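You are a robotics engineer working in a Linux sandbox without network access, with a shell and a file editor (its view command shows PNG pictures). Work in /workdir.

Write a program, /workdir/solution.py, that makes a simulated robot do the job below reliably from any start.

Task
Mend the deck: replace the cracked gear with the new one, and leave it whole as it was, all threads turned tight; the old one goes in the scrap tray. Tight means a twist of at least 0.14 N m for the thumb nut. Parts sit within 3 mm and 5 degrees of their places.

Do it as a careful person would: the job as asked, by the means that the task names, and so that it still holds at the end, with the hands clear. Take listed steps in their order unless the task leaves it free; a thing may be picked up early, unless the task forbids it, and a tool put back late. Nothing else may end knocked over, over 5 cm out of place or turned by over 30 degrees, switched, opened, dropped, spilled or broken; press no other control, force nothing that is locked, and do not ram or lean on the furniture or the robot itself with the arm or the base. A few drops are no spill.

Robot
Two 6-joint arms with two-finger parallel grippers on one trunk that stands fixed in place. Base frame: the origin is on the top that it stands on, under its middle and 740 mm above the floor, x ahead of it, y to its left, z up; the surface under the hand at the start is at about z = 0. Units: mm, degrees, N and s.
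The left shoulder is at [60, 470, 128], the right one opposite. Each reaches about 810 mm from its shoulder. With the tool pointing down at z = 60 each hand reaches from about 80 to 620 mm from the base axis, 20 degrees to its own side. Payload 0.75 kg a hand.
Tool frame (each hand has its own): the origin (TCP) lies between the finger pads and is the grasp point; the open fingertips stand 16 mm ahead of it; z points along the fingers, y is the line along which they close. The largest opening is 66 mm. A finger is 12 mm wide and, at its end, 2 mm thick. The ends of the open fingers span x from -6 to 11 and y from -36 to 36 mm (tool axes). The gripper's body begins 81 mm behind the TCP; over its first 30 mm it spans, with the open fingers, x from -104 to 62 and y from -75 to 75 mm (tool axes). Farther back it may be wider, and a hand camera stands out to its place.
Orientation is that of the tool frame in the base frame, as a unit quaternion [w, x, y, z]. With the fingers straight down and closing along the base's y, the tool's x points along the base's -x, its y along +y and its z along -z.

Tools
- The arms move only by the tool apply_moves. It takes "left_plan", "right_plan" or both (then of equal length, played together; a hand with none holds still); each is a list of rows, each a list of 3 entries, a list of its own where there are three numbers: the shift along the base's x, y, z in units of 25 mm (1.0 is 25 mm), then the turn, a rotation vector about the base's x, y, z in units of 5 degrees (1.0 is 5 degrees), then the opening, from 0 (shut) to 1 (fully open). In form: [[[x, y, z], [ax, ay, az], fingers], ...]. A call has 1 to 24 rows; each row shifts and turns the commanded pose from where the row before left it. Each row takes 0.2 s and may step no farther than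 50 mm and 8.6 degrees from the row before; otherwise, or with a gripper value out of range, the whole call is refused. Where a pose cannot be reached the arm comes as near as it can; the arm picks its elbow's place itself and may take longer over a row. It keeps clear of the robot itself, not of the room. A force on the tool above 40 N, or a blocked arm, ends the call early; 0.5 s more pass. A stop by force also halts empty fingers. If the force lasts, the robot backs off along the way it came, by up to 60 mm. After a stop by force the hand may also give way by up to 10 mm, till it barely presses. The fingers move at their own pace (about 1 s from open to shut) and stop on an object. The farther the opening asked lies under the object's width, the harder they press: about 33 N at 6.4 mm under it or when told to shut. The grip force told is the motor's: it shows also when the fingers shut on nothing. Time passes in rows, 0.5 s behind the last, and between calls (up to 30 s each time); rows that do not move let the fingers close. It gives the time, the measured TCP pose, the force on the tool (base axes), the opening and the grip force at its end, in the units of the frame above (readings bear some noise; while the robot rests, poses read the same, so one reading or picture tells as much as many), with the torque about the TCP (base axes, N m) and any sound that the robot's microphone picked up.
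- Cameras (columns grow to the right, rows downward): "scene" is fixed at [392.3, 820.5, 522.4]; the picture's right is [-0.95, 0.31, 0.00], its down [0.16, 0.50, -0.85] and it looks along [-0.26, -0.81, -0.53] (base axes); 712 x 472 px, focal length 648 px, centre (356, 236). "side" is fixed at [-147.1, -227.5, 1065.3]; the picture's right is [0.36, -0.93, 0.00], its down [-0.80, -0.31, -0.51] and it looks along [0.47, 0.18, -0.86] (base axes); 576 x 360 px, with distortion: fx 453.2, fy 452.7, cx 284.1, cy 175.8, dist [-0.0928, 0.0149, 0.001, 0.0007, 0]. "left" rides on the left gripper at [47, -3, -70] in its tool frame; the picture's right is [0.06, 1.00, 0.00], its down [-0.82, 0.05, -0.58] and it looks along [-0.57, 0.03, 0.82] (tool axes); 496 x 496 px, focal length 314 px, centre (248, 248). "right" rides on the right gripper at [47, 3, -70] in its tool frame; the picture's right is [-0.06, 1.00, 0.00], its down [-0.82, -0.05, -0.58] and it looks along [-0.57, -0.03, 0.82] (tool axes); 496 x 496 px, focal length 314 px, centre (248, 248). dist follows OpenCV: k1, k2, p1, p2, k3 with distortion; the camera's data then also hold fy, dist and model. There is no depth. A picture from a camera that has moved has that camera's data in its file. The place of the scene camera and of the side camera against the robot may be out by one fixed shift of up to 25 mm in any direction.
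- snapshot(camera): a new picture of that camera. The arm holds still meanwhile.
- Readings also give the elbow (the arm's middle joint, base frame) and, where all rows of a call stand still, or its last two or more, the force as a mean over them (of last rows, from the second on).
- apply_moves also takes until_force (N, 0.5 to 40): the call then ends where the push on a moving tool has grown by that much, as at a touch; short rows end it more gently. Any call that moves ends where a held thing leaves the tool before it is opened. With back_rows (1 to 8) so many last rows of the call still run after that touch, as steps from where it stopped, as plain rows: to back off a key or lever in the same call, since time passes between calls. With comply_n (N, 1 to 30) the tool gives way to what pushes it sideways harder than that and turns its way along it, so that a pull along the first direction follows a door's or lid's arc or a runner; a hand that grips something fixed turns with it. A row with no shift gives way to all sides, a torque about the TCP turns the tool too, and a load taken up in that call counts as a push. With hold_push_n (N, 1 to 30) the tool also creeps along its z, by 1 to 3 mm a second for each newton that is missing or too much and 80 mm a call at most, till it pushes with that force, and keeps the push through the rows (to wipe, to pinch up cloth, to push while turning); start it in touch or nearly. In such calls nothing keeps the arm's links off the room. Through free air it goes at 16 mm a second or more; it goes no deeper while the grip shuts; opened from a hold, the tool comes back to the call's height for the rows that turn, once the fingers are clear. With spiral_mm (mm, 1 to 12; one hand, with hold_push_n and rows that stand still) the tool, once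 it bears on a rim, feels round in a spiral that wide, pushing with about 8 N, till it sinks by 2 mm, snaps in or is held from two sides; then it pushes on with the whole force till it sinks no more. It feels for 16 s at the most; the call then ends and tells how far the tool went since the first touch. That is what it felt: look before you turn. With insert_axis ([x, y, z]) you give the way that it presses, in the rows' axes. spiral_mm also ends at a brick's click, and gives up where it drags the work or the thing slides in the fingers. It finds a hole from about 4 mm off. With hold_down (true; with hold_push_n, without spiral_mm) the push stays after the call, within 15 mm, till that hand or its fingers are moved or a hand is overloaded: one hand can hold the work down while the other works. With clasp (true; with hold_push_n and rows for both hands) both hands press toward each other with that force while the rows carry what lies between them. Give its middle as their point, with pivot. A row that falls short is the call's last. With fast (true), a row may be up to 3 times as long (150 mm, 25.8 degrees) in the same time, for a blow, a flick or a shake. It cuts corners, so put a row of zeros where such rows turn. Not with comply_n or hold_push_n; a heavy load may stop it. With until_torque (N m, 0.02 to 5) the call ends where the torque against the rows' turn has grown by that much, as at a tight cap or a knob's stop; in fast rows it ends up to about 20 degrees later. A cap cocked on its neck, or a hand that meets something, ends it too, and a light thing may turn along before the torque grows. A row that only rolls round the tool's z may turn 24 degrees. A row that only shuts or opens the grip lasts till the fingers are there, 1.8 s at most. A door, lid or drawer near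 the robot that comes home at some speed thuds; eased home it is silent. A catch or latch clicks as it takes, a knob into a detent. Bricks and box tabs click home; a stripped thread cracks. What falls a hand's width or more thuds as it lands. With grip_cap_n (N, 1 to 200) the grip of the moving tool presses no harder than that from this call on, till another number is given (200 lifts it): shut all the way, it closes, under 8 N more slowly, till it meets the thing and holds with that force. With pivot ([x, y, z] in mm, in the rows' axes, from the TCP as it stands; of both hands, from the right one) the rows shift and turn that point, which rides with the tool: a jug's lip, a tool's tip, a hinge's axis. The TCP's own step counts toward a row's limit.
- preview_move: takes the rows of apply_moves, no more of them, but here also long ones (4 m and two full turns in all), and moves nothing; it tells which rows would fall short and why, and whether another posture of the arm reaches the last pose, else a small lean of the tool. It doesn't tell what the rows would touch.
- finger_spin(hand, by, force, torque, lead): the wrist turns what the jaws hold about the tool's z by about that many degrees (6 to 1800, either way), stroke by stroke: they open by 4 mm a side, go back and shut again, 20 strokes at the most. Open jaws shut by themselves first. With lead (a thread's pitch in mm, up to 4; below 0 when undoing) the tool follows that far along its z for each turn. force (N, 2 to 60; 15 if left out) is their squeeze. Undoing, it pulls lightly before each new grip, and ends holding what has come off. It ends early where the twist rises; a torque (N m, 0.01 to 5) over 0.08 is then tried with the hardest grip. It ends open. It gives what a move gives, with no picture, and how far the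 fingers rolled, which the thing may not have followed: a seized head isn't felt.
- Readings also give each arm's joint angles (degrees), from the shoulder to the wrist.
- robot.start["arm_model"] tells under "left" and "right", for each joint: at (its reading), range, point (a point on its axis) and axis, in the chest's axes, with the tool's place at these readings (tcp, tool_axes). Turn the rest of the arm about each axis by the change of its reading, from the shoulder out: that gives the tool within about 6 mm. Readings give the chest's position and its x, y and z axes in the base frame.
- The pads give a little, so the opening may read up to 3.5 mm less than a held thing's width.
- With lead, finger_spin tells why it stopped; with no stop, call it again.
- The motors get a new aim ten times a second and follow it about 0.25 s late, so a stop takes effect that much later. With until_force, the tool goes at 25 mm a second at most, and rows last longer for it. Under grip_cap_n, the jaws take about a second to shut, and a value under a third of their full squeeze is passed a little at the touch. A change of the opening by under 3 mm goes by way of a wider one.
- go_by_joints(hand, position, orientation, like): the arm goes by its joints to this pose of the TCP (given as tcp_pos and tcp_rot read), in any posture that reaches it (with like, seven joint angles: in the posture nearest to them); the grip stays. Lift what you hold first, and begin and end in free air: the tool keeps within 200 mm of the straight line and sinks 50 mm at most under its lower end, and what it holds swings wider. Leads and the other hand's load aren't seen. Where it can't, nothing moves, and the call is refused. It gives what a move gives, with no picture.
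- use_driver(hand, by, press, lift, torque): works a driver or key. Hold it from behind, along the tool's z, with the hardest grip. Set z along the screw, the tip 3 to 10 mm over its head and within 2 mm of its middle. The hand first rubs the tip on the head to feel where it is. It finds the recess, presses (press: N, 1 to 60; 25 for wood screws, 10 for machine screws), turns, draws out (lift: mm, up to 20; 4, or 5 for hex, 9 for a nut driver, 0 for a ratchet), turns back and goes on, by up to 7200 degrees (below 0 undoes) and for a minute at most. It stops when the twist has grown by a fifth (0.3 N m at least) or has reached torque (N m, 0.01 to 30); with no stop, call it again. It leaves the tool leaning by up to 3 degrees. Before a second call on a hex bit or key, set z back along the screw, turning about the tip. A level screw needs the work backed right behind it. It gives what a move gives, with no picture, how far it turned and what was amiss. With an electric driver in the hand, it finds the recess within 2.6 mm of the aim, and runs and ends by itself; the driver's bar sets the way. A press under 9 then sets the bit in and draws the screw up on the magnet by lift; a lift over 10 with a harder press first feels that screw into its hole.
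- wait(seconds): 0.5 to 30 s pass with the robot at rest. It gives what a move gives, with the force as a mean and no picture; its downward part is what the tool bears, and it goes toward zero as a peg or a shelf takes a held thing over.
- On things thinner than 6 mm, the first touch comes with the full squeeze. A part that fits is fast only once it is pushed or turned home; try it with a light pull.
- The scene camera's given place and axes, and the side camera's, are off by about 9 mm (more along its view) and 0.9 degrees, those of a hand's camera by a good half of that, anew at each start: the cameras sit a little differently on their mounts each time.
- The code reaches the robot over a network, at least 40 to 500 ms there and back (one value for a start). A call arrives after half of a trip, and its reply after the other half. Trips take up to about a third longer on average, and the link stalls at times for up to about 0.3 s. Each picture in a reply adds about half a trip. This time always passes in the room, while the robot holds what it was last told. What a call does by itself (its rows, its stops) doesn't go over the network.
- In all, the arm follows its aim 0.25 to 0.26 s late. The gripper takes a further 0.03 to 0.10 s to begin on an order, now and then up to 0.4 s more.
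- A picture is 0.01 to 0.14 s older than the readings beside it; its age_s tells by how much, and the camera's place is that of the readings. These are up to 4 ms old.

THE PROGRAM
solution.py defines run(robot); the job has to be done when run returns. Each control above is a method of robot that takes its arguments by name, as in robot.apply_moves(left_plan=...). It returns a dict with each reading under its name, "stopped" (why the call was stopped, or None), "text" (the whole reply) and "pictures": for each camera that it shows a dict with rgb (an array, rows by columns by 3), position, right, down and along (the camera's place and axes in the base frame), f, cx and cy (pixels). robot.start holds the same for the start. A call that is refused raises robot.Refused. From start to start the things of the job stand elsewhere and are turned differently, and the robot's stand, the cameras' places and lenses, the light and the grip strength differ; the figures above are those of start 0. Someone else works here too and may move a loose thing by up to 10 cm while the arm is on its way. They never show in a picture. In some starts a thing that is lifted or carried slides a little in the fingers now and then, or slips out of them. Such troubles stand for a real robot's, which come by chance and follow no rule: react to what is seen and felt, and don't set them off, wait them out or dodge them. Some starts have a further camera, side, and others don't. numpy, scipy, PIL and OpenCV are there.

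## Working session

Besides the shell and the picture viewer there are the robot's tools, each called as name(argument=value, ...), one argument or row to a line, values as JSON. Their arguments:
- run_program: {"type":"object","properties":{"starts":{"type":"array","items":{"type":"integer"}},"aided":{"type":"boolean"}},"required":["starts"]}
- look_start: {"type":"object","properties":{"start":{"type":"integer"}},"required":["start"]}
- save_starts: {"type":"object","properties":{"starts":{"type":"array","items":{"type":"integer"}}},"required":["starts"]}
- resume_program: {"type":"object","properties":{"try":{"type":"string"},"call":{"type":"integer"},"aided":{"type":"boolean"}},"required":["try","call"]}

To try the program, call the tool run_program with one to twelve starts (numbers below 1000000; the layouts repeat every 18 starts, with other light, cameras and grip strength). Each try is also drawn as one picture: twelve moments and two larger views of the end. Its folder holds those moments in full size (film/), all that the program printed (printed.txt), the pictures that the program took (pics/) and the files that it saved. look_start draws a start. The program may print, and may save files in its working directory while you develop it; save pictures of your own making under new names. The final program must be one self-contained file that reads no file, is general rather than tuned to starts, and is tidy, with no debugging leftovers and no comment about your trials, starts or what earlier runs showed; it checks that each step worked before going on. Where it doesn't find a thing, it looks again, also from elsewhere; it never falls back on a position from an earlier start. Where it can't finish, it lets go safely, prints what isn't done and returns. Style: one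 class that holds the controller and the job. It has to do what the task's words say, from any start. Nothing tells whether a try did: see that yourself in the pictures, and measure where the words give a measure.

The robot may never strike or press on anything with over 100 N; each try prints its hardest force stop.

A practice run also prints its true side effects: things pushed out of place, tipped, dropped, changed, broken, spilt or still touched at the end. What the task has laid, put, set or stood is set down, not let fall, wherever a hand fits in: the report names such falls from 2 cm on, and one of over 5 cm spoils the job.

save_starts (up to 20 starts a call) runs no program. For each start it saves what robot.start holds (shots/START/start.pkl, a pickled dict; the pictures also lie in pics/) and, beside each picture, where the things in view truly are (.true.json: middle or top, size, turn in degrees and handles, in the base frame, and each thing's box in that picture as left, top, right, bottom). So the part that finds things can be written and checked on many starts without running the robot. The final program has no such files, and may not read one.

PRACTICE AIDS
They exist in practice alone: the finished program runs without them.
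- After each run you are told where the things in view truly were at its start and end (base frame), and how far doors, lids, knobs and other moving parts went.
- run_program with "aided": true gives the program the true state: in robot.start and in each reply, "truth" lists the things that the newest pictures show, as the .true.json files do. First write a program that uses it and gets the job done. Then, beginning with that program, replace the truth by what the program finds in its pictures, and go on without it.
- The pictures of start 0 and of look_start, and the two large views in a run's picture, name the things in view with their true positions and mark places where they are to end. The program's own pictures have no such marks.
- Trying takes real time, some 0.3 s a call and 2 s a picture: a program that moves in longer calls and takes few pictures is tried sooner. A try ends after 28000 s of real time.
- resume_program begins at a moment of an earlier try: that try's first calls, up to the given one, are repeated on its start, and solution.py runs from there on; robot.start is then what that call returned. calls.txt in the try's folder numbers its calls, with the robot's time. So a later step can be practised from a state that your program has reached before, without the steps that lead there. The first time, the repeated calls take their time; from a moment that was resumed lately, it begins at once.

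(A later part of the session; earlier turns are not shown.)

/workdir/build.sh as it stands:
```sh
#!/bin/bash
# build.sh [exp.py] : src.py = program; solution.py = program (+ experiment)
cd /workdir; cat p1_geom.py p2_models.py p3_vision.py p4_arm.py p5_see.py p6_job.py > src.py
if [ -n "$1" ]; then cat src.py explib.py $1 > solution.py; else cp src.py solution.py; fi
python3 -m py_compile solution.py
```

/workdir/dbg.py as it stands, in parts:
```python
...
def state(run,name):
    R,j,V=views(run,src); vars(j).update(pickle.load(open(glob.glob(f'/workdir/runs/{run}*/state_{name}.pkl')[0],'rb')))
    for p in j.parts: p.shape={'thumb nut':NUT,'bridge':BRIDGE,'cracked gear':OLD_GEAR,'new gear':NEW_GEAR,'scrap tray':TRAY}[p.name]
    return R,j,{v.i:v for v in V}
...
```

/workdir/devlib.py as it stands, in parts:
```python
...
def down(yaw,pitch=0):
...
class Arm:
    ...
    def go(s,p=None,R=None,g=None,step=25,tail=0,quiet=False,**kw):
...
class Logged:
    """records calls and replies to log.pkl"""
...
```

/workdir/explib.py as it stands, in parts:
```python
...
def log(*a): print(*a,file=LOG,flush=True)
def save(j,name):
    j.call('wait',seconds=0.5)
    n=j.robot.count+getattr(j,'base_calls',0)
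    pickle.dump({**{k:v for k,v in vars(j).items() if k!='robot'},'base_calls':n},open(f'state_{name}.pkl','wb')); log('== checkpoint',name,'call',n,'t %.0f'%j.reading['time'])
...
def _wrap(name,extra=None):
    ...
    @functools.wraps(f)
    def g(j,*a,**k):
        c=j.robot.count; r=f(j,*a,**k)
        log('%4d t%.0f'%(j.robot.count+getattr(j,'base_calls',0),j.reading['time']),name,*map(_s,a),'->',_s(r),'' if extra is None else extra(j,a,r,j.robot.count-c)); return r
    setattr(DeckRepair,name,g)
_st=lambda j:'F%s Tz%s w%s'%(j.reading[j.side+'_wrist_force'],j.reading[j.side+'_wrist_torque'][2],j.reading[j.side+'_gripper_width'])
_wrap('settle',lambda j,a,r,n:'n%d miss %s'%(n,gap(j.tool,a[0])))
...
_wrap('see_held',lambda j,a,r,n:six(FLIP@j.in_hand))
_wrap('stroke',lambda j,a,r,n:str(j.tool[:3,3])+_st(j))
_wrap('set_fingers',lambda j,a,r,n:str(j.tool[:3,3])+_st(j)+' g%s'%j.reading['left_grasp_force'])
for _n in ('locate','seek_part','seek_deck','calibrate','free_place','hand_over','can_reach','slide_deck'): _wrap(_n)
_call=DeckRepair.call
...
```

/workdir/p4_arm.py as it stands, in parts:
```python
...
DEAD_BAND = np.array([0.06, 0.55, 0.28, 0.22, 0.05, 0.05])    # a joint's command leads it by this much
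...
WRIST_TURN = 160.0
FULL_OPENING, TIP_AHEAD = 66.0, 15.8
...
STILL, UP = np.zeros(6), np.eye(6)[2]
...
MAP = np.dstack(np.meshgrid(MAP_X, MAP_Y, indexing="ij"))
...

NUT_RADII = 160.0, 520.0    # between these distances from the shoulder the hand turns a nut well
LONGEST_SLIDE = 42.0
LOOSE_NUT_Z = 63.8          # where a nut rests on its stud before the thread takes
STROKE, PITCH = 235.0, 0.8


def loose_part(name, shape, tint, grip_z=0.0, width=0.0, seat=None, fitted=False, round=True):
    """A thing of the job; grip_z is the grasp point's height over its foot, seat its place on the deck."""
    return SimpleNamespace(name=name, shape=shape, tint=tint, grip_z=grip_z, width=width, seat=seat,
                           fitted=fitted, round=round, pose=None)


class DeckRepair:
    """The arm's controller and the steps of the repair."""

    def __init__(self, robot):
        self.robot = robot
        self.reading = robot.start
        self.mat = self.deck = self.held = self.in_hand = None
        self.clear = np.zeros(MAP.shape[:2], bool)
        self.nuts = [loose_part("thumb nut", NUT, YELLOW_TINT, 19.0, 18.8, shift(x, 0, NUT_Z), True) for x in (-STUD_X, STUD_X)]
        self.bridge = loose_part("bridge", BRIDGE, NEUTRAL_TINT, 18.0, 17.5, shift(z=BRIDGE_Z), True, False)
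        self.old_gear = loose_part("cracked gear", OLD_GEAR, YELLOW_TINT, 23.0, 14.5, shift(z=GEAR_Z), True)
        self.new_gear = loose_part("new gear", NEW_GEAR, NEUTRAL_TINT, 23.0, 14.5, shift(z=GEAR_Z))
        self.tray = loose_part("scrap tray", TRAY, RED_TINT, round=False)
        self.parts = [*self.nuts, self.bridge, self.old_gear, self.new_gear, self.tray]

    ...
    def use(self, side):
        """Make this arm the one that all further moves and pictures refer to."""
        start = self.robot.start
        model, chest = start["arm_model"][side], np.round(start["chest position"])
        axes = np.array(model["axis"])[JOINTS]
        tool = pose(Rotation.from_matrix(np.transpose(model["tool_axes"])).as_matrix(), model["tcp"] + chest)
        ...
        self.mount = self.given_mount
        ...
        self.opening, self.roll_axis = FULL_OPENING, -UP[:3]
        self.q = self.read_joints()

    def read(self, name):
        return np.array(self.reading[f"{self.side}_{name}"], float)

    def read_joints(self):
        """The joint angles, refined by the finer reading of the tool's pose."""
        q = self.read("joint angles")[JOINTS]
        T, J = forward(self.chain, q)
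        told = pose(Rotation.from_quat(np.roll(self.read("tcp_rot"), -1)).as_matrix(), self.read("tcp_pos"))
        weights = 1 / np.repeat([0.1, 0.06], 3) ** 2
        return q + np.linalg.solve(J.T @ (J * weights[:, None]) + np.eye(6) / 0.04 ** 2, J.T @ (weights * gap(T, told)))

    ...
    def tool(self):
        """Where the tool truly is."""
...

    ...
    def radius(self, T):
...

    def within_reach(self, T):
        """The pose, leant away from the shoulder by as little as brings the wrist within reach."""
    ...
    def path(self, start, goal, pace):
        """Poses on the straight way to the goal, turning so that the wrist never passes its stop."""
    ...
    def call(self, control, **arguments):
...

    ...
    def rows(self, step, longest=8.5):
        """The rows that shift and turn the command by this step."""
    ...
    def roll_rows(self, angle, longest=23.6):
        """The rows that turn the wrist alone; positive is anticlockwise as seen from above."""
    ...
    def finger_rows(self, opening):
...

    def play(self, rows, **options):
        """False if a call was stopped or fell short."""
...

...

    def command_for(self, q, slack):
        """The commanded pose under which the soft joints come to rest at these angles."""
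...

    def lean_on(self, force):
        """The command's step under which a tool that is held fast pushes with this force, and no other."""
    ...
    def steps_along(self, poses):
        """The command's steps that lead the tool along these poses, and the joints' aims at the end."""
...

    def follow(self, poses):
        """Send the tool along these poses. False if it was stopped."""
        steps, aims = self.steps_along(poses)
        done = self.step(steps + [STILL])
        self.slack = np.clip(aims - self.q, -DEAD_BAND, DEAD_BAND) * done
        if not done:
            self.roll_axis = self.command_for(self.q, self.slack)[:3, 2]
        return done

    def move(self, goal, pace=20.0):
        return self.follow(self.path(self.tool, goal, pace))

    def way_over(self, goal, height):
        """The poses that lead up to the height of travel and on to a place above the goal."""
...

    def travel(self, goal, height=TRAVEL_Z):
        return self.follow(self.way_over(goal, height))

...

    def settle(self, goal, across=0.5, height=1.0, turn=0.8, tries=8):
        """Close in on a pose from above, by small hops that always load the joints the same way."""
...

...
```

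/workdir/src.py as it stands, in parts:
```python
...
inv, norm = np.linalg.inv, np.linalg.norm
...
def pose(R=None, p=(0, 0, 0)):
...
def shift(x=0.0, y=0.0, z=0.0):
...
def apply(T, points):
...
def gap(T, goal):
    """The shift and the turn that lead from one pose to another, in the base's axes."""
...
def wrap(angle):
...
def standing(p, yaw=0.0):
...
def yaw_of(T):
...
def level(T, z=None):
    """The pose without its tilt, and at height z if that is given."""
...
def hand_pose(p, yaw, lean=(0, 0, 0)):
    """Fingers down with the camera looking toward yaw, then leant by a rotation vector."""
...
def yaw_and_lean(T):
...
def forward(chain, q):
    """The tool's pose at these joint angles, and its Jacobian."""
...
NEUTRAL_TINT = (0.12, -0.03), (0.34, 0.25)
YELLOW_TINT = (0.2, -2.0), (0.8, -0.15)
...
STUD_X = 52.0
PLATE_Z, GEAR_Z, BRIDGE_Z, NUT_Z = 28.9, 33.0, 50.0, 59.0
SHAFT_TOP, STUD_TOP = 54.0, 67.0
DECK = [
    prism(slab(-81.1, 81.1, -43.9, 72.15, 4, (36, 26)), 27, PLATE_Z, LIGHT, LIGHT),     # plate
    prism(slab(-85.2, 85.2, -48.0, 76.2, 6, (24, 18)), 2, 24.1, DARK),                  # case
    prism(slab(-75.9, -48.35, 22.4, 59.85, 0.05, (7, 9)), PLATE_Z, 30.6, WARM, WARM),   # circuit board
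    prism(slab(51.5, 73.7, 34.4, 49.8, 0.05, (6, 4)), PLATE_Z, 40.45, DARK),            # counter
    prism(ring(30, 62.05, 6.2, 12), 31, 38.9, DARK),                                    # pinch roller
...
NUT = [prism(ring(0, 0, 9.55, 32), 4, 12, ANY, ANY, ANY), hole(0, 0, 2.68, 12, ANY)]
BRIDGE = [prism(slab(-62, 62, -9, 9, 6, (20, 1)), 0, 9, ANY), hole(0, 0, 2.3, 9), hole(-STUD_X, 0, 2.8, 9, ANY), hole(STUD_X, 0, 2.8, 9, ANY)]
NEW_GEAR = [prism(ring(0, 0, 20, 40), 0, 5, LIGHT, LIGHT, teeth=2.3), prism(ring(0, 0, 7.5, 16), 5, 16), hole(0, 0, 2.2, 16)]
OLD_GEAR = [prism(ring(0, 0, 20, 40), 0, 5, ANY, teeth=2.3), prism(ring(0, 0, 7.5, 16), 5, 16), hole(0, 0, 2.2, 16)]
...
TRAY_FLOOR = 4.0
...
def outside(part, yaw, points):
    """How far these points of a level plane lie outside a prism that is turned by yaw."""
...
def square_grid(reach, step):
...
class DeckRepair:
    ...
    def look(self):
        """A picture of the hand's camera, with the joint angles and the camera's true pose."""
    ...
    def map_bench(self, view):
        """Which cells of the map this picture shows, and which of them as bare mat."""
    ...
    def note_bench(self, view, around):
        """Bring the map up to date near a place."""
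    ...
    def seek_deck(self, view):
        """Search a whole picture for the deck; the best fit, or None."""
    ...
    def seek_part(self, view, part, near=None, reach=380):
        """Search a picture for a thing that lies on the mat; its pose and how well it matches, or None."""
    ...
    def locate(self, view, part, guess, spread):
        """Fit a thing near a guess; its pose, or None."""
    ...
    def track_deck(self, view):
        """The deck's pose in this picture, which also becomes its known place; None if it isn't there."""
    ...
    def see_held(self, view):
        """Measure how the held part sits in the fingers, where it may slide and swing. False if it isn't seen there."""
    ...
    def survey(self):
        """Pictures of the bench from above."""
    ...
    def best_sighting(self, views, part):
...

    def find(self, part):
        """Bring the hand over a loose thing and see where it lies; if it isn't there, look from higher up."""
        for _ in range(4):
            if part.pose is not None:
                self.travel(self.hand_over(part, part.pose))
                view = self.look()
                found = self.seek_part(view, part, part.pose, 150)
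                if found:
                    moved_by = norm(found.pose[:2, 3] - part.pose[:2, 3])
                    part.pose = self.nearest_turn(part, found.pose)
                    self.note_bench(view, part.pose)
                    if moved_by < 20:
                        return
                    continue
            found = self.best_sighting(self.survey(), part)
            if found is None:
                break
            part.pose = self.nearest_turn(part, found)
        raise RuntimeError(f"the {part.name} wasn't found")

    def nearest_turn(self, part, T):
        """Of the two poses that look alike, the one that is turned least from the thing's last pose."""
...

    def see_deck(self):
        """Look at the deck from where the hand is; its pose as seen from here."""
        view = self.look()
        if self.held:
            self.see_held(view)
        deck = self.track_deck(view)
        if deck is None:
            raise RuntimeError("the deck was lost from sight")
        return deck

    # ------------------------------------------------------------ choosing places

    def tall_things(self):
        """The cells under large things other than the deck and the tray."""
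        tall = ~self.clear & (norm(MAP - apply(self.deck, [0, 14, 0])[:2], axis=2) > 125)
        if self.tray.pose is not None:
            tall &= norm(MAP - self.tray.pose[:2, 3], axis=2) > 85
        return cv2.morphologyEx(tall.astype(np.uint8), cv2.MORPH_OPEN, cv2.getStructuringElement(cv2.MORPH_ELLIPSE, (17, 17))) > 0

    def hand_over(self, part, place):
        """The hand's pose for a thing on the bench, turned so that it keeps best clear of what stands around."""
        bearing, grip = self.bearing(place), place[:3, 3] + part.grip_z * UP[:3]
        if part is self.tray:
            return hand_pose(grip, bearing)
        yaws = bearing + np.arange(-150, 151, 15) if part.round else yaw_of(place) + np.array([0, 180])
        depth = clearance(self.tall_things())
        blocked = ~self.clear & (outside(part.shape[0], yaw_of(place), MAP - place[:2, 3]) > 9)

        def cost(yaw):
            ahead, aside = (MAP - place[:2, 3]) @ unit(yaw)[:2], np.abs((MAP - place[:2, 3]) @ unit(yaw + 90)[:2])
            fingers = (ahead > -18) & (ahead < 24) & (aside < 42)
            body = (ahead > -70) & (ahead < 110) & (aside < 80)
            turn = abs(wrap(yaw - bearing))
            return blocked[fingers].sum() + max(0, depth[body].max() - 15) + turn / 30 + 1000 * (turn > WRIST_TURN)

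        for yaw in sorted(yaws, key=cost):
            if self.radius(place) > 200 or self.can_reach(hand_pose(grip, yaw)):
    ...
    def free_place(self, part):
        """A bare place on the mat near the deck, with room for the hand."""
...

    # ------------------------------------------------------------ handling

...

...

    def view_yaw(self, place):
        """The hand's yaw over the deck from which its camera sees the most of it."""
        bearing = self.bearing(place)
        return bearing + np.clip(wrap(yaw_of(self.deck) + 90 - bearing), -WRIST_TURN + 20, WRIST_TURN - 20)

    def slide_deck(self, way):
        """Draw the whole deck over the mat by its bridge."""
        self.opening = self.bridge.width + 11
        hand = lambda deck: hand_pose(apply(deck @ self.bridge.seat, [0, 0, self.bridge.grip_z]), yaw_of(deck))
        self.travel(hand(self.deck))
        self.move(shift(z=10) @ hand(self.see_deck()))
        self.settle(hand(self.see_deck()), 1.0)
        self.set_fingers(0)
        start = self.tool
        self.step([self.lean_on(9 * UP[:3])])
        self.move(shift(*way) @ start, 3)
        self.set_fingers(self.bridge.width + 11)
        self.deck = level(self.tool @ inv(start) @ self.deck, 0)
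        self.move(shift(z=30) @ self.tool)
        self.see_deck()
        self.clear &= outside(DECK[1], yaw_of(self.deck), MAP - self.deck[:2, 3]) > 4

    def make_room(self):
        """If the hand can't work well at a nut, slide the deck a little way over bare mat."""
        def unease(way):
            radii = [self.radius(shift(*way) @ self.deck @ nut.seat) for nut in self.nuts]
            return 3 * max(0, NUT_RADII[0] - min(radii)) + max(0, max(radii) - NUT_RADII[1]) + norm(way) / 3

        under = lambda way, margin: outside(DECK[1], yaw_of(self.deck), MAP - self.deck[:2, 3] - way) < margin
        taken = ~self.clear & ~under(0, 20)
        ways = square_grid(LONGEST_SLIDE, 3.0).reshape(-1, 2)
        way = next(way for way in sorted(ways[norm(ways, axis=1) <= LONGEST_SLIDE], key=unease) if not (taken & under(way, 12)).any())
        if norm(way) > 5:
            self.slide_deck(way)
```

View /tmp/m.png

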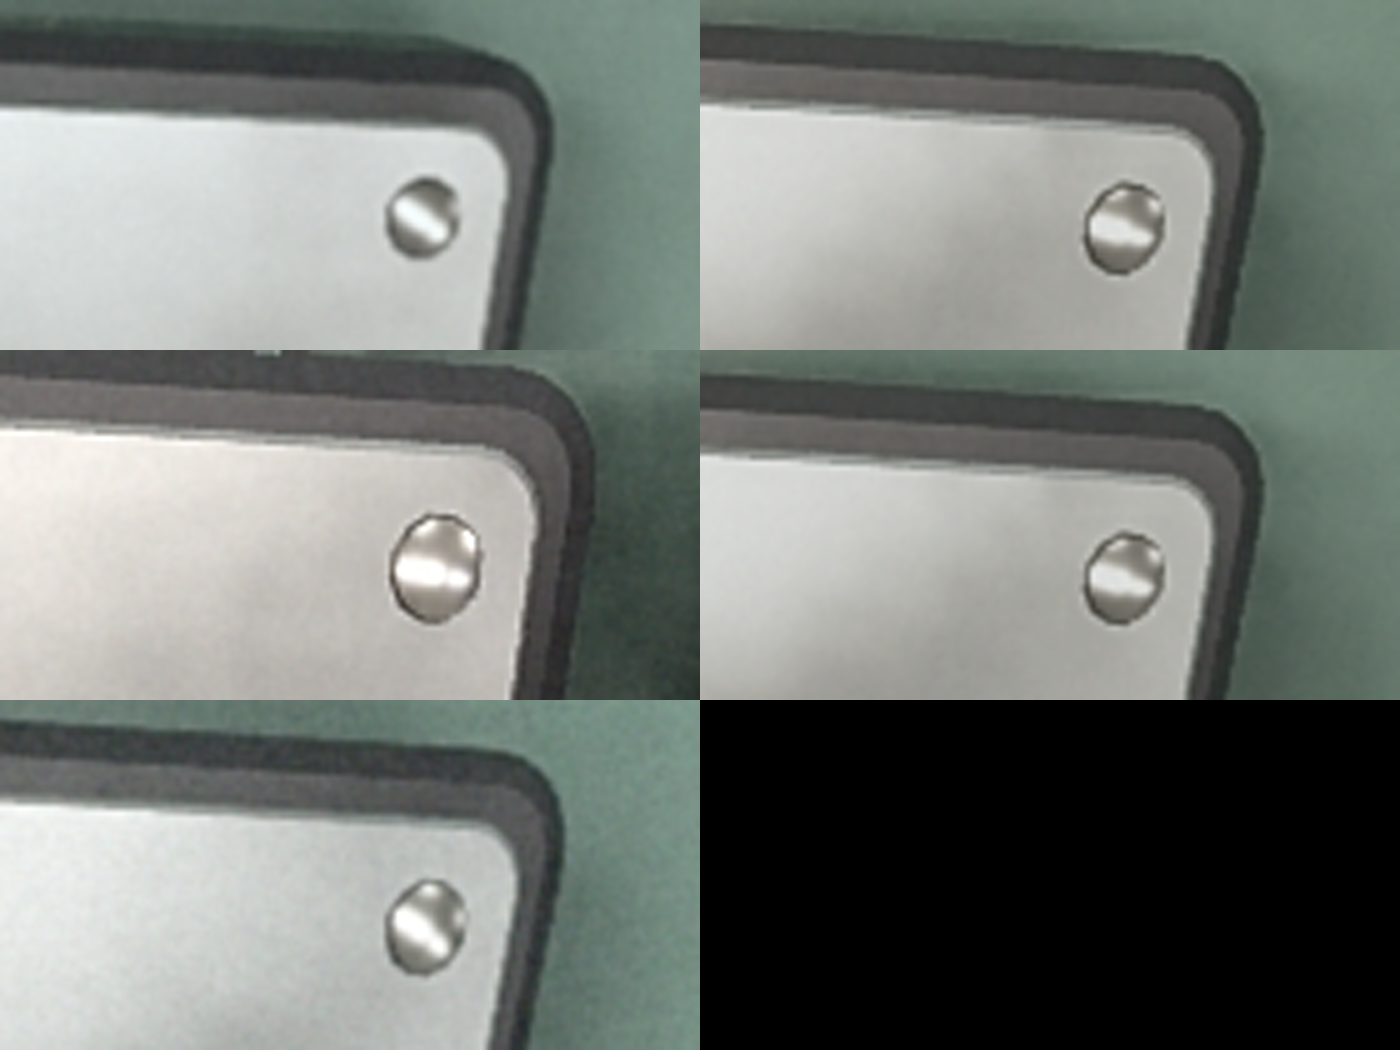

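```bash
cd /workdir && cp p4_arm.py old/p4_b.py && cp p5_see.py old/p5_b.py && cp p6_job.py old/p6_b.py
python3 - <<'E'
s=open('p4_arm.py').read()
s=s.replace('''NUT_RADII = 160.0, 520.0    # between these distances from the shoulder the hand turns a nut well
LONGEST_SLIDE = 42.0
LOOSE_NUT_Z = 63.8          # where a nut rests on its stud before the thread takes
STROKE, PITCH = 235.0, 0.8
''','''WORK_RADII = 162.0, 510.0   # between these distances from the shoulder the hand works well on the deck
LONGEST_SLIDE = 45.0
LOOSE_NUT_Z = 63.8          # where a nut rests on its stud before the thread takes
STROKE, PITCH, TIGHT = 235.0, 0.8, 0.14
ATTEMPTS = 6
''')
a=s.index('def loose_part('); b=s.index('class DeckRepair')
s=s[:a]+'''def loose_part(name, shape, tint, grip_z=0.0, width=0.0, seat=None, entry=0.0, fitted=False, round=True):
    """A thing of the job.

    grip_z is the grasp point's height over its foot, seat its place on the deck,
    and entry the height at which its foot meets the pin that leads it there.
    """
    return SimpleNamespace(name=name, shape=shape, tint=tint, grip_z=grip_z, width=width, seat=seat, entry=entry,
                           fitted=fitted, round=round, pose=None)


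'''+s[b:]
a=s.index('        self.mat = self.deck'); b=s.index('        self.tray = ')
s=s[:a]+'''        self.mat = self.deck = self.held = self.in_hand = self.as_gripped = None
        self.clear = np.zeros(MAP.shape[:2], bool)
        self.nuts = [loose_part("thumb nut", NUT, YELLOW_TINT, 19.0, 18.8, shift(x, 0, NUT_Z), STUD_TOP, True)
                     for x in (-STUD_X, STUD_X)]
        self.bridge = loose_part("bridge", BRIDGE, NEUTRAL_TINT, 18.0, 17.3, shift(z=BRIDGE_Z), STUD_TOP, True, False)
        self.old_gear = loose_part("cracked gear", OLD_GEAR, YELLOW_TINT, 23.0, 13.7, shift(z=GEAR_Z), SHAFT_TOP, True)
        self.new_gear = loose_part("new gear", NEW_GEAR, NEUTRAL_TINT, 23.0, 13.7, shift(z=GEAR_Z), SHAFT_TOP)
'''+s[b:]
s=s.replace('''        self.q = self.read_joints()
        return self.reading
''','''        self.q = self.read_joints()
        if self.reading["stopped"]:
            self.slack, self.roll_axis = np.zeros(6), forward(self.chain, self.q)[0][:3, 2]
        if self.held and not self.holds(self.held):
            part, self.held = self.held, None
            part.pose = level(self.tool @ self.in_hand, 0)
            raise RuntimeError(f"the {part.name} slipped out of the fingers")
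        return self.reading

    def holds(self, part):
        return abs(self.read("gripper_width") - part.width) < 3
''')
a=s.index('    def play('); b=s.index('    def command_for(')
s=s[:a]+'''    def play(self, rows):
        for k in range(0, len(rows), 24):
            reply = self.call("apply_moves", **{self.side + "_plan": rows[k:k + 24]})
            if reply["stopped"]:
                raise RuntimeError(f"the arm was stopped ({reply['stopped'].split(';')[0]})")

    def step(self, steps):
        self.play([row for step in steps for row in self.rows(step)])

'''+s[b:]
a=s.index('    def follow('); b=s.index('    def way_over(')
s=s[:a]+'''    def follow(self, poses):
        """Send the tool along these poses."""
        steps, aims = self.steps_along(poses)
        self.step(steps + [STILL])
        self.slack = np.clip(aims - self.q, -DEAD_BAND, DEAD_BAND)

    def move(self, goal, pace=20.0):
        self.follow(self.path(self.tool, goal, pace))

'''+s[b:]
s=s.replace("        return self.follow(self.way_over(goal, height))","        self.follow(self.way_over(goal, height))")
a=s.index('    def settle(')
s=s[:a]+'''    def settle(self, goal, across=0.5, height=1.0, turn=0.8):
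        """Close in on a pose from above, by small hops that always load the joints the same way."""
        goal = self.within_reach(goal)
        for k in range(12):
            miss = gap(self.tool, goal)
            if max(norm(miss[:2]) / across, abs(miss[2]) / height, norm(miss[3:5]) / 0.8, abs(miss[5]) / turn) < 1 + k ** 2 / 80:
                return
            self.step([miss * (0.8 if k < 2 else 0.6) + 8 * UP, STILL, -4 * UP, -4 * UP, STILL])
        raise RuntimeError("the hand didn't get to its place")

    def set_fingers(self, opening):
        self.play(self.finger_rows(min(opening, FULL_OPENING)))

    @property
    def push(self):
        """How hard the tool presses down."""
        return self.read("wrist_force")[2]
'''
open('p4_arm.py','w').write(s)

s=open('p6_job.py').read()
a=s.index('    def find(self, part):'); b=s.index('    def nearest_turn(')
s=s[:a]+'''    def find(self, part):
        """Bring the hand over a loose thing and see where it lies; if it isn't there, look from higher up."""
        for _ in range(4):
            if part.pose is not None:
                self.travel(self.hand_over(part, part.pose))
                view = self.look()
                found = self.seek_part(view, part, part.pose, 150)
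                if found:
                    moved_by = norm(found.pose[:2, 3] - part.pose[:2, 3])
                    part.pose = self.nearest_turn(part, level(found.pose, part.pose[2, 3] if moved_by < 5 else None))
                    self.note_bench(view, part.pose)
                    if moved_by < 20:
                        return
                    continue
            found = self.best_sighting(self.survey(), part)
            if found is None:
                break
            part.pose = self.nearest_turn(part, found)
        raise RuntimeError(f"the {part.name} wasn't found")

'''+s[b:]
a=s.index('    def see_deck(self):'); b=s.index('    # ------------------------------------------------------------ choosing places')
s=s[:a]+'''    def see_deck(self):
        """Look at the deck, and at what the hand holds, from where the hand is; the deck's pose as seen from here."""
        view = self.look()
        if self.held and not self.see_held(view):
            raise RuntimeError(f"the {self.held.name} isn't seen in the fingers")
        deck = self.track_deck(view)
        if deck is None:
            raise RuntimeError("the deck was lost from sight")
        return deck

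    def find_deck(self):
        """Look at the deck from high up; if it has been moved, search for it."""
        self.travel(hand_pose(self.deck[:3, 3], self.bearing(self.deck)), 170)
        view = self.look()
        if self.track_deck(view) is None:
            views = [view] + self.survey()
            sightings = [(view, found) for view, found in ((view, self.seek_deck(view)) for view in views) if found]
            if not sightings:
                raise RuntimeError("the deck wasn't found")
            view, found = max(sightings, key=lambda sighting: sighting[1].count)
            self.deck = level(view.camera @ found.M, 0)
            self.clear = np.any([self.map_bench(view)[1] for view in views], axis=0)

    def on_seat(self, part):
        """Look whether a part sits in its place on the deck."""
        self.travel(hand_pose((self.deck @ part.seat)[:3, 3], self.view_yaw(self.deck @ part.seat)))
        view = self.look()
        deck = self.track_deck(view)
        if deck is None:
            raise RuntimeError("the deck was lost from sight")
        found = self.locate(view, part, deck @ part.seat, (1, 1, 0.5, 0.3, 0.3, 3))
        off = np.full(6, np.inf) if found is None else gap(deck @ part.seat, found)
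        part.fitted = bool(norm(off[:3]) < 2.5 and norm(off[3:]) < 3)
        return part.fitted

'''+s[b:]
a=s.index('    # ------------------------------------------------------------ handling')
s=s[:a]+'''    def view_yaw(self, place):
        """The hand's yaw over the deck from which its camera sees the most of it."""
        bearing = self.bearing(place)
        return bearing + np.clip(wrap(yaw_of(self.deck) + 90 - bearing), -WRIST_TURN + 20, WRIST_TURN - 20)

    def hand_on_deck(self, part, deck):
        """The hand's pose for gripping a part on its seat."""
        place = deck @ part.seat
        yaw = self.view_yaw(place) if part.round else self.bearing(place) + wrap(2 * (yaw_of(deck) - self.bearing(place))) / 2
        return hand_pose(apply(place, [0, 0, part.grip_z]), yaw)

    def hand_with_part(self, place):
        """The hand's pose that brings the held part's foot to a place on the deck."""
        if self.held.round:
            turned = hand_pose([0, 0, 0], self.view_yaw(place))
            return shift(*(place - turned @ self.in_hand)[:3, 3]) @ turned
        goal = place @ inv(self.in_hand)
        if abs(wrap(yaw_and_lean(goal)[0] - self.bearing(place))) > WRIST_TURN - 20:
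            goal = place @ standing([0, 0, 0], 180) @ inv(self.in_hand)
        return goal

    # ------------------------------------------------------------ handling

    @property
    def foot_z(self):
        return (self.tool @ self.in_hand)[2, 3]

    def shut_on(self, part):
        self.set_fingers(0)
        if not self.holds(part):
            raise RuntimeError(f"the fingers missed the {part.name}")

    def grip(self, part, place):
        """Shut the fingers on a part that stands at this pose."""
        self.shut_on(part)
        if part.round:
            place = standing(place[:3, 3], yaw_and_lean(self.tool)[0])
        self.held, self.in_hand = part, inv(self.tool) @ place
        self.in_hand[1, 3] = 0
        self.see_held(self.look())
        self.as_gripped = self.in_hand

    def release(self):
        part, self.held = self.held, None
        part.pose = level(self.tool @ self.in_hand)
        self.set_fingers(part.width + 10)

    def pick_up(self, part):
        """Take a part from the bench."""
        self.opening = part.width + 18
        self.find(part)
        goal = self.hand_over(part, part.pose)
        yaw = yaw_and_lean(goal)[0]
        self.travel(goal)
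        for height in (25, 4):
            self.move(shift(z=height) @ goal)
            found = self.locate(self.look(), part, part.pose, (0.1, 0.1, 3, 4, 4, 0.1 if part.shape is NUT else 3))
            if found is None:
                raise RuntimeError(f"the {part.name} was lost from sight")
            part.pose = level(found)
            if not part.round:
                yaw += wrap(2 * (yaw_of(found) - yaw)) / 2
            goal = hand_pose(found[:3, 3] + part.grip_z * UP[:3], yaw)
        self.settle(goal, 0.8)
        self.grip(part, part.pose)
        self.move(shift(z=15) @ self.tool, 5)

    def reach_onto_deck(self, part):
        """Bring the open fingers round a part on the deck; gives the deck's pose as last seen."""
        self.opening = part.width + 11
        self.travel(self.hand_on_deck(part, self.deck))
        self.move(shift(z=max(6, 60 - part.seat[2, 3])) @ self.hand_on_deck(part, self.see_deck()))
        deck = self.see_deck()
        self.move(shift(z=2) @ self.hand_on_deck(part, deck), 8)
        self.settle(self.hand_on_deck(part, deck), 0.7)
        return deck

    def take_out(self, part):
        """Draw a part straight up off its pin. False if it is held fast."""
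        self.grip(part, self.reach_onto_deck(part) @ part.seat)
        part.fitted, start = False, self.tool
        for _ in range(12):
            if self.foot_z > part.entry + 3:
                return True
            if self.push < -8:
                break
            rise = self.tool[2, 3] - start[2, 3]
            self.move(shift(z=rise + (4 if rise < 2 else 9)) @ start, 3)
        self.move(start, 4)
        self.release()
        part.fitted = True
        return False

    def lay_down(self):
        """Put the held part on a bare place of the mat."""
        part = self.held
        for _ in range(4):
            place = self.free_place(part)
            goal = self.hand_over(part, place)
            self.travel(goal)
            view = self.look()
            self.see_held(view)
            self.note_bench(view, place)
            if not (~self.clear & (outside(part.shape[0], yaw_of(place), MAP - place[:2, 3]) < 20)).any():
                break
        self.lower(goal, 0)
        for _ in range(4):
            if self.push < 4:
                self.step([-1.5 * UP, -1.5 * UP, STILL])
        self.release()
        self.clear &= outside(part.shape[0], yaw_of(part.pose), MAP - part.pose[:2, 3]) > 4

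    def lower(self, goal, floor):
        """Lower the held part till its lowest point is at the floor's height."""
        body = self.held.shape[0]
        feet = np.c_[body.middle, np.zeros(len(body.middle))]
        for _ in range(2):
            goal = self.within_reach(goal)
            goal = shift(z=floor - apply(goal @ self.in_hand, feet)[:, 2].min()) @ goal
        self.move(shift(z=14) @ goal)
        self.move(goal, 4)

    def scrap(self):
        """Lay the held gear in the tray, and look that it lies there."""
        self.find(self.tray)
        self.see_held(self.look())
        self.lower(self.hand_over(self.tray, self.tray.pose), self.tray.pose[2, 3] + TRAY_FLOOR)
        self.release()

    def insert(self):
        """Put the held part on its pin and let it down to its seat."""
        part = self.held
        mouth = shift(part.seat[0, 3], 0, part.entry)
        self.travel(self.hand_with_part(self.deck @ mouth))
        for _ in range(3):
            self.move(shift(z=8) @ self.hand_with_part(self.see_deck() @ mouth), 12)
            deck = self.see_deck()
            slid = gap(self.as_gripped, self.in_hand)
            if norm(slid[:3]) > 2.5 or norm(slid[3:]) > 6:
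                break
            self.settle(shift(z=2.5) @ self.hand_with_part(deck @ mouth), 0.4, 1.0, 3 if part.round else 0.5)
            rim = (deck @ mouth)[2, 3]
            press = self.lean_on(-(5 if part.shape is NUT else 8) * UP[:3])
            self.step([(rim - 0.3 - self.foot_z) / 3 * UP] * 3 + [press / 5] * 5 + [STILL] * 2)
            if self.foot_z < rim - min(3, (part.entry - part.seat[2, 3]) / 2):
                return self.push_home(deck @ part.seat, press)
            self.step([-press / 2] * 2 + [4 * UP] * 2 + [STILL])
        self.lay_down()
        raise RuntimeError(f"the {part.name} has to be gripped anew")

    def push_home(self, seat, press):
        """Take back the press that led the held part onto its pin, lower the part the rest of the way and let go."""
        steps = [(press[2] * UP - press) / 2] * 2 if self.foot_z > seat[2, 3] + 2 else [-press / 2]
        self.step(steps + [STILL])
        for _ in range(8):
            rest = self.foot_z - seat[2, 3]
            if rest < 1 or self.push > 9:
                break
            self.step([-min(rest + 1, 9) / 3 * UP] * 3 + [STILL])
        self.held.fitted = True
        self.release()

    # ------------------------------------------------------------ the thumb nuts

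    def over_nut(self, nut, turn):
        """Bring the open fingers round a nut, their tips halfway between its top and the bridge; gives that pose."""
        def hand(deck):
            place = apply(deck, [nut.seat[0, 3], 0, (NUT_Z + nut.seat[2, 3] + 11) / 2 + TIP_AHEAD])
            return hand_pose(place, self.bearing(deck @ nut.seat) + turn)

        self.opening = nut.width + 10
        if norm(gap(self.tool, hand(self.deck))) > 8:
            self.travel(hand(self.deck))
            self.move(shift(z=4) @ hand(self.see_deck()), 10)
        goal = hand(self.see_deck())
        self.settle(goal, 1.2, 1.8, 4)
        return goal

    def stroke(self, nut, angle, correction):
        """Shut the fingers, turn the nut, open and turn back; gives the twist at the end of the turn."""
        self.play(self.rows(correction) + self.finger_rows(0) + self.roll_rows(angle) + self.rows(STILL))
        twist, gripped = abs(self.read("wrist_torque")[2]), self.holds(nut)
        self.play(self.finger_rows(nut.width + 10) + self.roll_rows(-angle))
        if not gripped:
            raise RuntimeError("the fingers missed the thumb nut")
        nut.seat[2, 3] = np.clip(nut.seat[2, 3] + angle / 360 * PITCH, NUT_Z, LOOSE_NUT_Z)
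        return twist

    def strokes(self, nut, angle, count):
        """Turn a nut stroke by stroke, anticlockwise for a positive angle; yields each stroke's twist."""
        goal = self.over_nut(nut, -np.sign(angle) * STROKE / 2)
        for k in range(count):
            miss = gap(self.tool, goal)
            if k % 4 == 3 or norm(miss[:2]) > 2.5 or abs(miss[2]) > 3:
                goal = self.over_nut(nut, -np.sign(angle) * STROKE / 2)
                miss = gap(self.tool, goal)
            yield self.stroke(nut, angle, 0.7 * miss)

    def undo(self, nut):
        """Spin a nut till it comes off its stud, and lift it."""
        count = int(np.ceil((LOOSE_NUT_Z - nut.seat[2, 3]) / PITCH * 360 / STROKE))
        for _ in range(4):
            if count:
                list(self.strokes(nut, STROKE, count))
            if self.take_out(nut):
                return
            count = 3
        raise RuntimeError("a thumb nut doesn't come off")

    def tighten(self, nut):
        """Screw a nut down, and twist it as hard as the fingers can."""
        if not any(twist > 0.1 for twist in self.strokes(nut, -STROKE, 14)):
            raise RuntimeError("a thumb nut doesn't get tight")
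        nut.seat[2, 3] = NUT_Z
        if max(self.strokes(nut, -45, 3)) < TIGHT:
            raise RuntimeError("a thumb nut isn't tight enough")
        if not self.on_seat(nut):
            raise RuntimeError("a thumb nut doesn't sit on the bridge")

    # ------------------------------------------------------------ the steps of the job

    def make_room(self):
        """If the hand can't work well on the deck, draw it by its bridge a little way over bare mat."""
        def unease(way):
            radii = [self.radius(shift(*way) @ self.deck @ shift(x)) - spare for x, spare in ((-STUD_X, 0), (0, 12), (STUD_X, 0))]
            return 3 * max(0, WORK_RADII[0] - min(radii)) + max(0, max(radii) - WORK_RADII[1]) + norm(way) / 3

        def under(way, margin):
            return outside(DECK[1], yaw_of(self.deck), MAP - self.deck[:2, 3] - way) < margin

        taken = ~self.clear & ~under(0, 20)
        ways = square_grid(LONGEST_SLIDE, 3.0).reshape(-1, 2)
        way = next(way for way in sorted(ways[norm(ways, axis=1) <= LONGEST_SLIDE], key=unease) if not (taken & under(way, 12)).any())
        if norm(way) < 7:
            return
        self.reach_onto_deck(self.bridge)
        self.shut_on(self.bridge)
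        start, lift = self.tool, self.lean_on(9 * UP[:3])
        goal, pulled = shift(*way) @ start, STILL
        self.step([lift / 2] * 2)
        for _ in range(3):
            rest = np.r_[gap(self.tool, goal)[:2], 0, 0, 0, 0]
            if norm(rest) > 3:
                self.step([rest / 12] * 12 + [STILL])
                pulled = pulled + rest
        self.step([(gap(start, self.tool) * [1, 1, 0, 0, 0, 0] - pulled - lift) / 3] * 3 + [STILL])
        self.set_fingers(self.bridge.width + 11)
        self.deck = level(self.tool @ inv(start) @ self.deck, 0)
        self.travel(self.tool)
        self.see_deck()
        self.clear &= ~under(0, 4)

    def remove(self, part):
        """Take a part off the deck; the cracked gear goes into the tray, the others onto the mat."""
        if not self.held:
            if not (part.fitted or self.on_seat(part)):
                self.pick_up(part)
            elif part.shape is NUT:
                self.undo(part)
            elif not self.take_out(part):
                raise RuntimeError(f"the {part.name} doesn't come off")
        if part is self.old_gear:
            self.scrap()
        else:
            self.lay_down()

    def install(self, part):
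        """Put a part on the deck and look that it sits there."""
        if not self.held:
            if self.troubled and self.on_seat(part):
                return
            self.pick_up(part)
        self.insert()
        if not self.on_seat(part):
            raise RuntimeError(f"the {part.name} doesn't sit in its place")

    def recover(self):
        """Get the hand free and up, and see where the deck is."""
        if not self.held:
            self.set_fingers(self.read("gripper_width") + 10)
        self.move(shift(z=15) @ self.tool, 5)
        self.find_deck()

    def attempt(self, step, *arguments):
        """Do a step; after a trouble, get clear and try again."""
        for k in range(ATTEMPTS):
            self.troubled = k > 0
            try:
                if self.troubled:
                    self.recover()
                return step(*arguments)
            except RuntimeError as trouble:
                if k == ATTEMPTS - 1:
                    raise
                print(f"{trouble}: trying again")

    def run(self):
        first, second = self.nuts
        steps = [("finding the things", self.prepare), ("making room", self.make_room),
                 ("taking the first nut off", self.remove, first), ("taking the second nut off", self.remove, second),
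                 ("taking the bridge off", self.remove, self.bridge), ("scrapping the cracked gear", self.remove, self.old_gear),
                 ("fitting the new gear", self.install, self.new_gear), ("fitting the bridge", self.install, self.bridge),
                 ("putting the first nut on", self.install, first), ("tightening the first nut", self.tighten, first),
                 ("putting the second nut on", self.install, second), ("tightening the second nut", self.tighten, second)]
        try:
            while steps:
                self.attempt(*steps[0][1:])
                steps.pop(0)
            print("The deck is mended.")
        except (RuntimeError, self.robot.Refused) as trouble:
            print(f"Stopped because {trouble}. Not done: {', '.join(step[0] for step in steps)}.")
        self.travel(self.tool, 200)


def run(robot):
    DeckRepair(robot).run()
'''
open('p6_job.py','w').write(s)

s=open('explib.py').read()
s=s.replace("""    def g(j,*a,**k):
        c=j.robot.count; r=f(j,*a,**k)
""","""    def g(j,*a,**k):
        c=j.robot.count
        try: r=f(j,*a,**k)
        except RuntimeError as e: log('%4d t%.0f'%(j.robot.count+getattr(j,'base_calls',0),j.reading['time']),name,*map(_s,a),'RAISED',e); raise
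""")
s=s.replace("""_wrap('stroke',lambda j,a,r,n:str(j.tool[:3,3])+_st(j))""","""_wrap('stroke',lambda j,a,r,n:str(j.tool[:3,3])+_st(j))
_wrap('step',lambda j,a,r,n:str(j.tool[:3,3])+(' foot %.2f '%j.foot_z if j.held else ' ')+_st(j))
_wrap('on_seat',lambda j,a,r,n:[(t['name'],t['centre'],t['yaw'],t['tilt']) for t in j.robot.last_truth if a[0].name.split()[-1] in t['name']])""")
s=s.replace("'can_reach','slide_deck'):","'can_reach','take_out','insert','pick_up','find_deck','release'):")
s+='''
_attempt=DeckRepair.attempt
def attempt(j,step,*a):
    try: _attempt(j,step,*a)
    except RuntimeError: save(j,'fail'); raise
    j.done=getattr(j,'done',0)+1; save(j,'s%02d'%j.done)
DeckRepair.attempt=attempt
_recover=DeckRepair.recover
def recover(j):
    j.troubles=getattr(j,'troubles',0)+1; save(j,'t%02d'%j.troubles); _recover(j)
    log('   truth',[(t['name'],t['centre'],t['yaw'],t['tilt']) for t in j.robot.last_truth if t['name'] in ('thumb nut','gear','gear bridge','cracked gear','tape deck')])
DeckRepair.recover=recover
'''
s=s.replace("    j.call('wait',seconds=0.5)\n","    j.reading=j.robot.wait(seconds=0.5)\n")
open('explib.py','w').write(s)
E
cat > exp13.py <<'E'
def run(robot):
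    DeckRepair(Logged(robot)).run()
E
sed -i 's|glob.glob(f./workdir/runs/{run}\*.)\[0\]|sorted(glob.glob(f"/workdir/runs/{run}*"))[0]|' devlib.py; sed -i "s|glob.glob(f'/workdir/runs/{run}\*/state_{name}.pkl')\[0\]|sorted(glob.glob(f'/workdir/runs/{run}*/state_{name}.pkl'))[0]|" dbg.py; grep -n glob devlib.py dbg.py | cut -c1-150
./build.sh exp13.py; python3 -m pyflakes src.py 2>&1 | head
```

```text
devlib.py:45:    import cv2,glob
devlib.py:46:    d=sorted(glob.glob(f"/workdir/runs/{run}*"))[0]; out=[]
dbg.py:1:import src,pickle,glob,re; from src import *; from replay import *
dbg.py:3:    R,j,V=views(run,src); vars(j).update(pickle.load(open(sorted(glob.glob(f'/workdir/runs/{run}*/state_{name}.pkl'))[0],'rb')))
python3.13: No module named pyflakes
```

```bash
cd /workdir && wc -l p*.py explib.py exp13.py build.sh devlib.py
```

```text
  124 p1_geom.py
   87 p2_models.py
  175 p3_vision.py
  213 p4_arm.py
  168 p5_see.py
  468 p6_job.py
   69 explib.py
    2 exp13.py
    5 build.sh
   77 devlib.py
 1388 total
```

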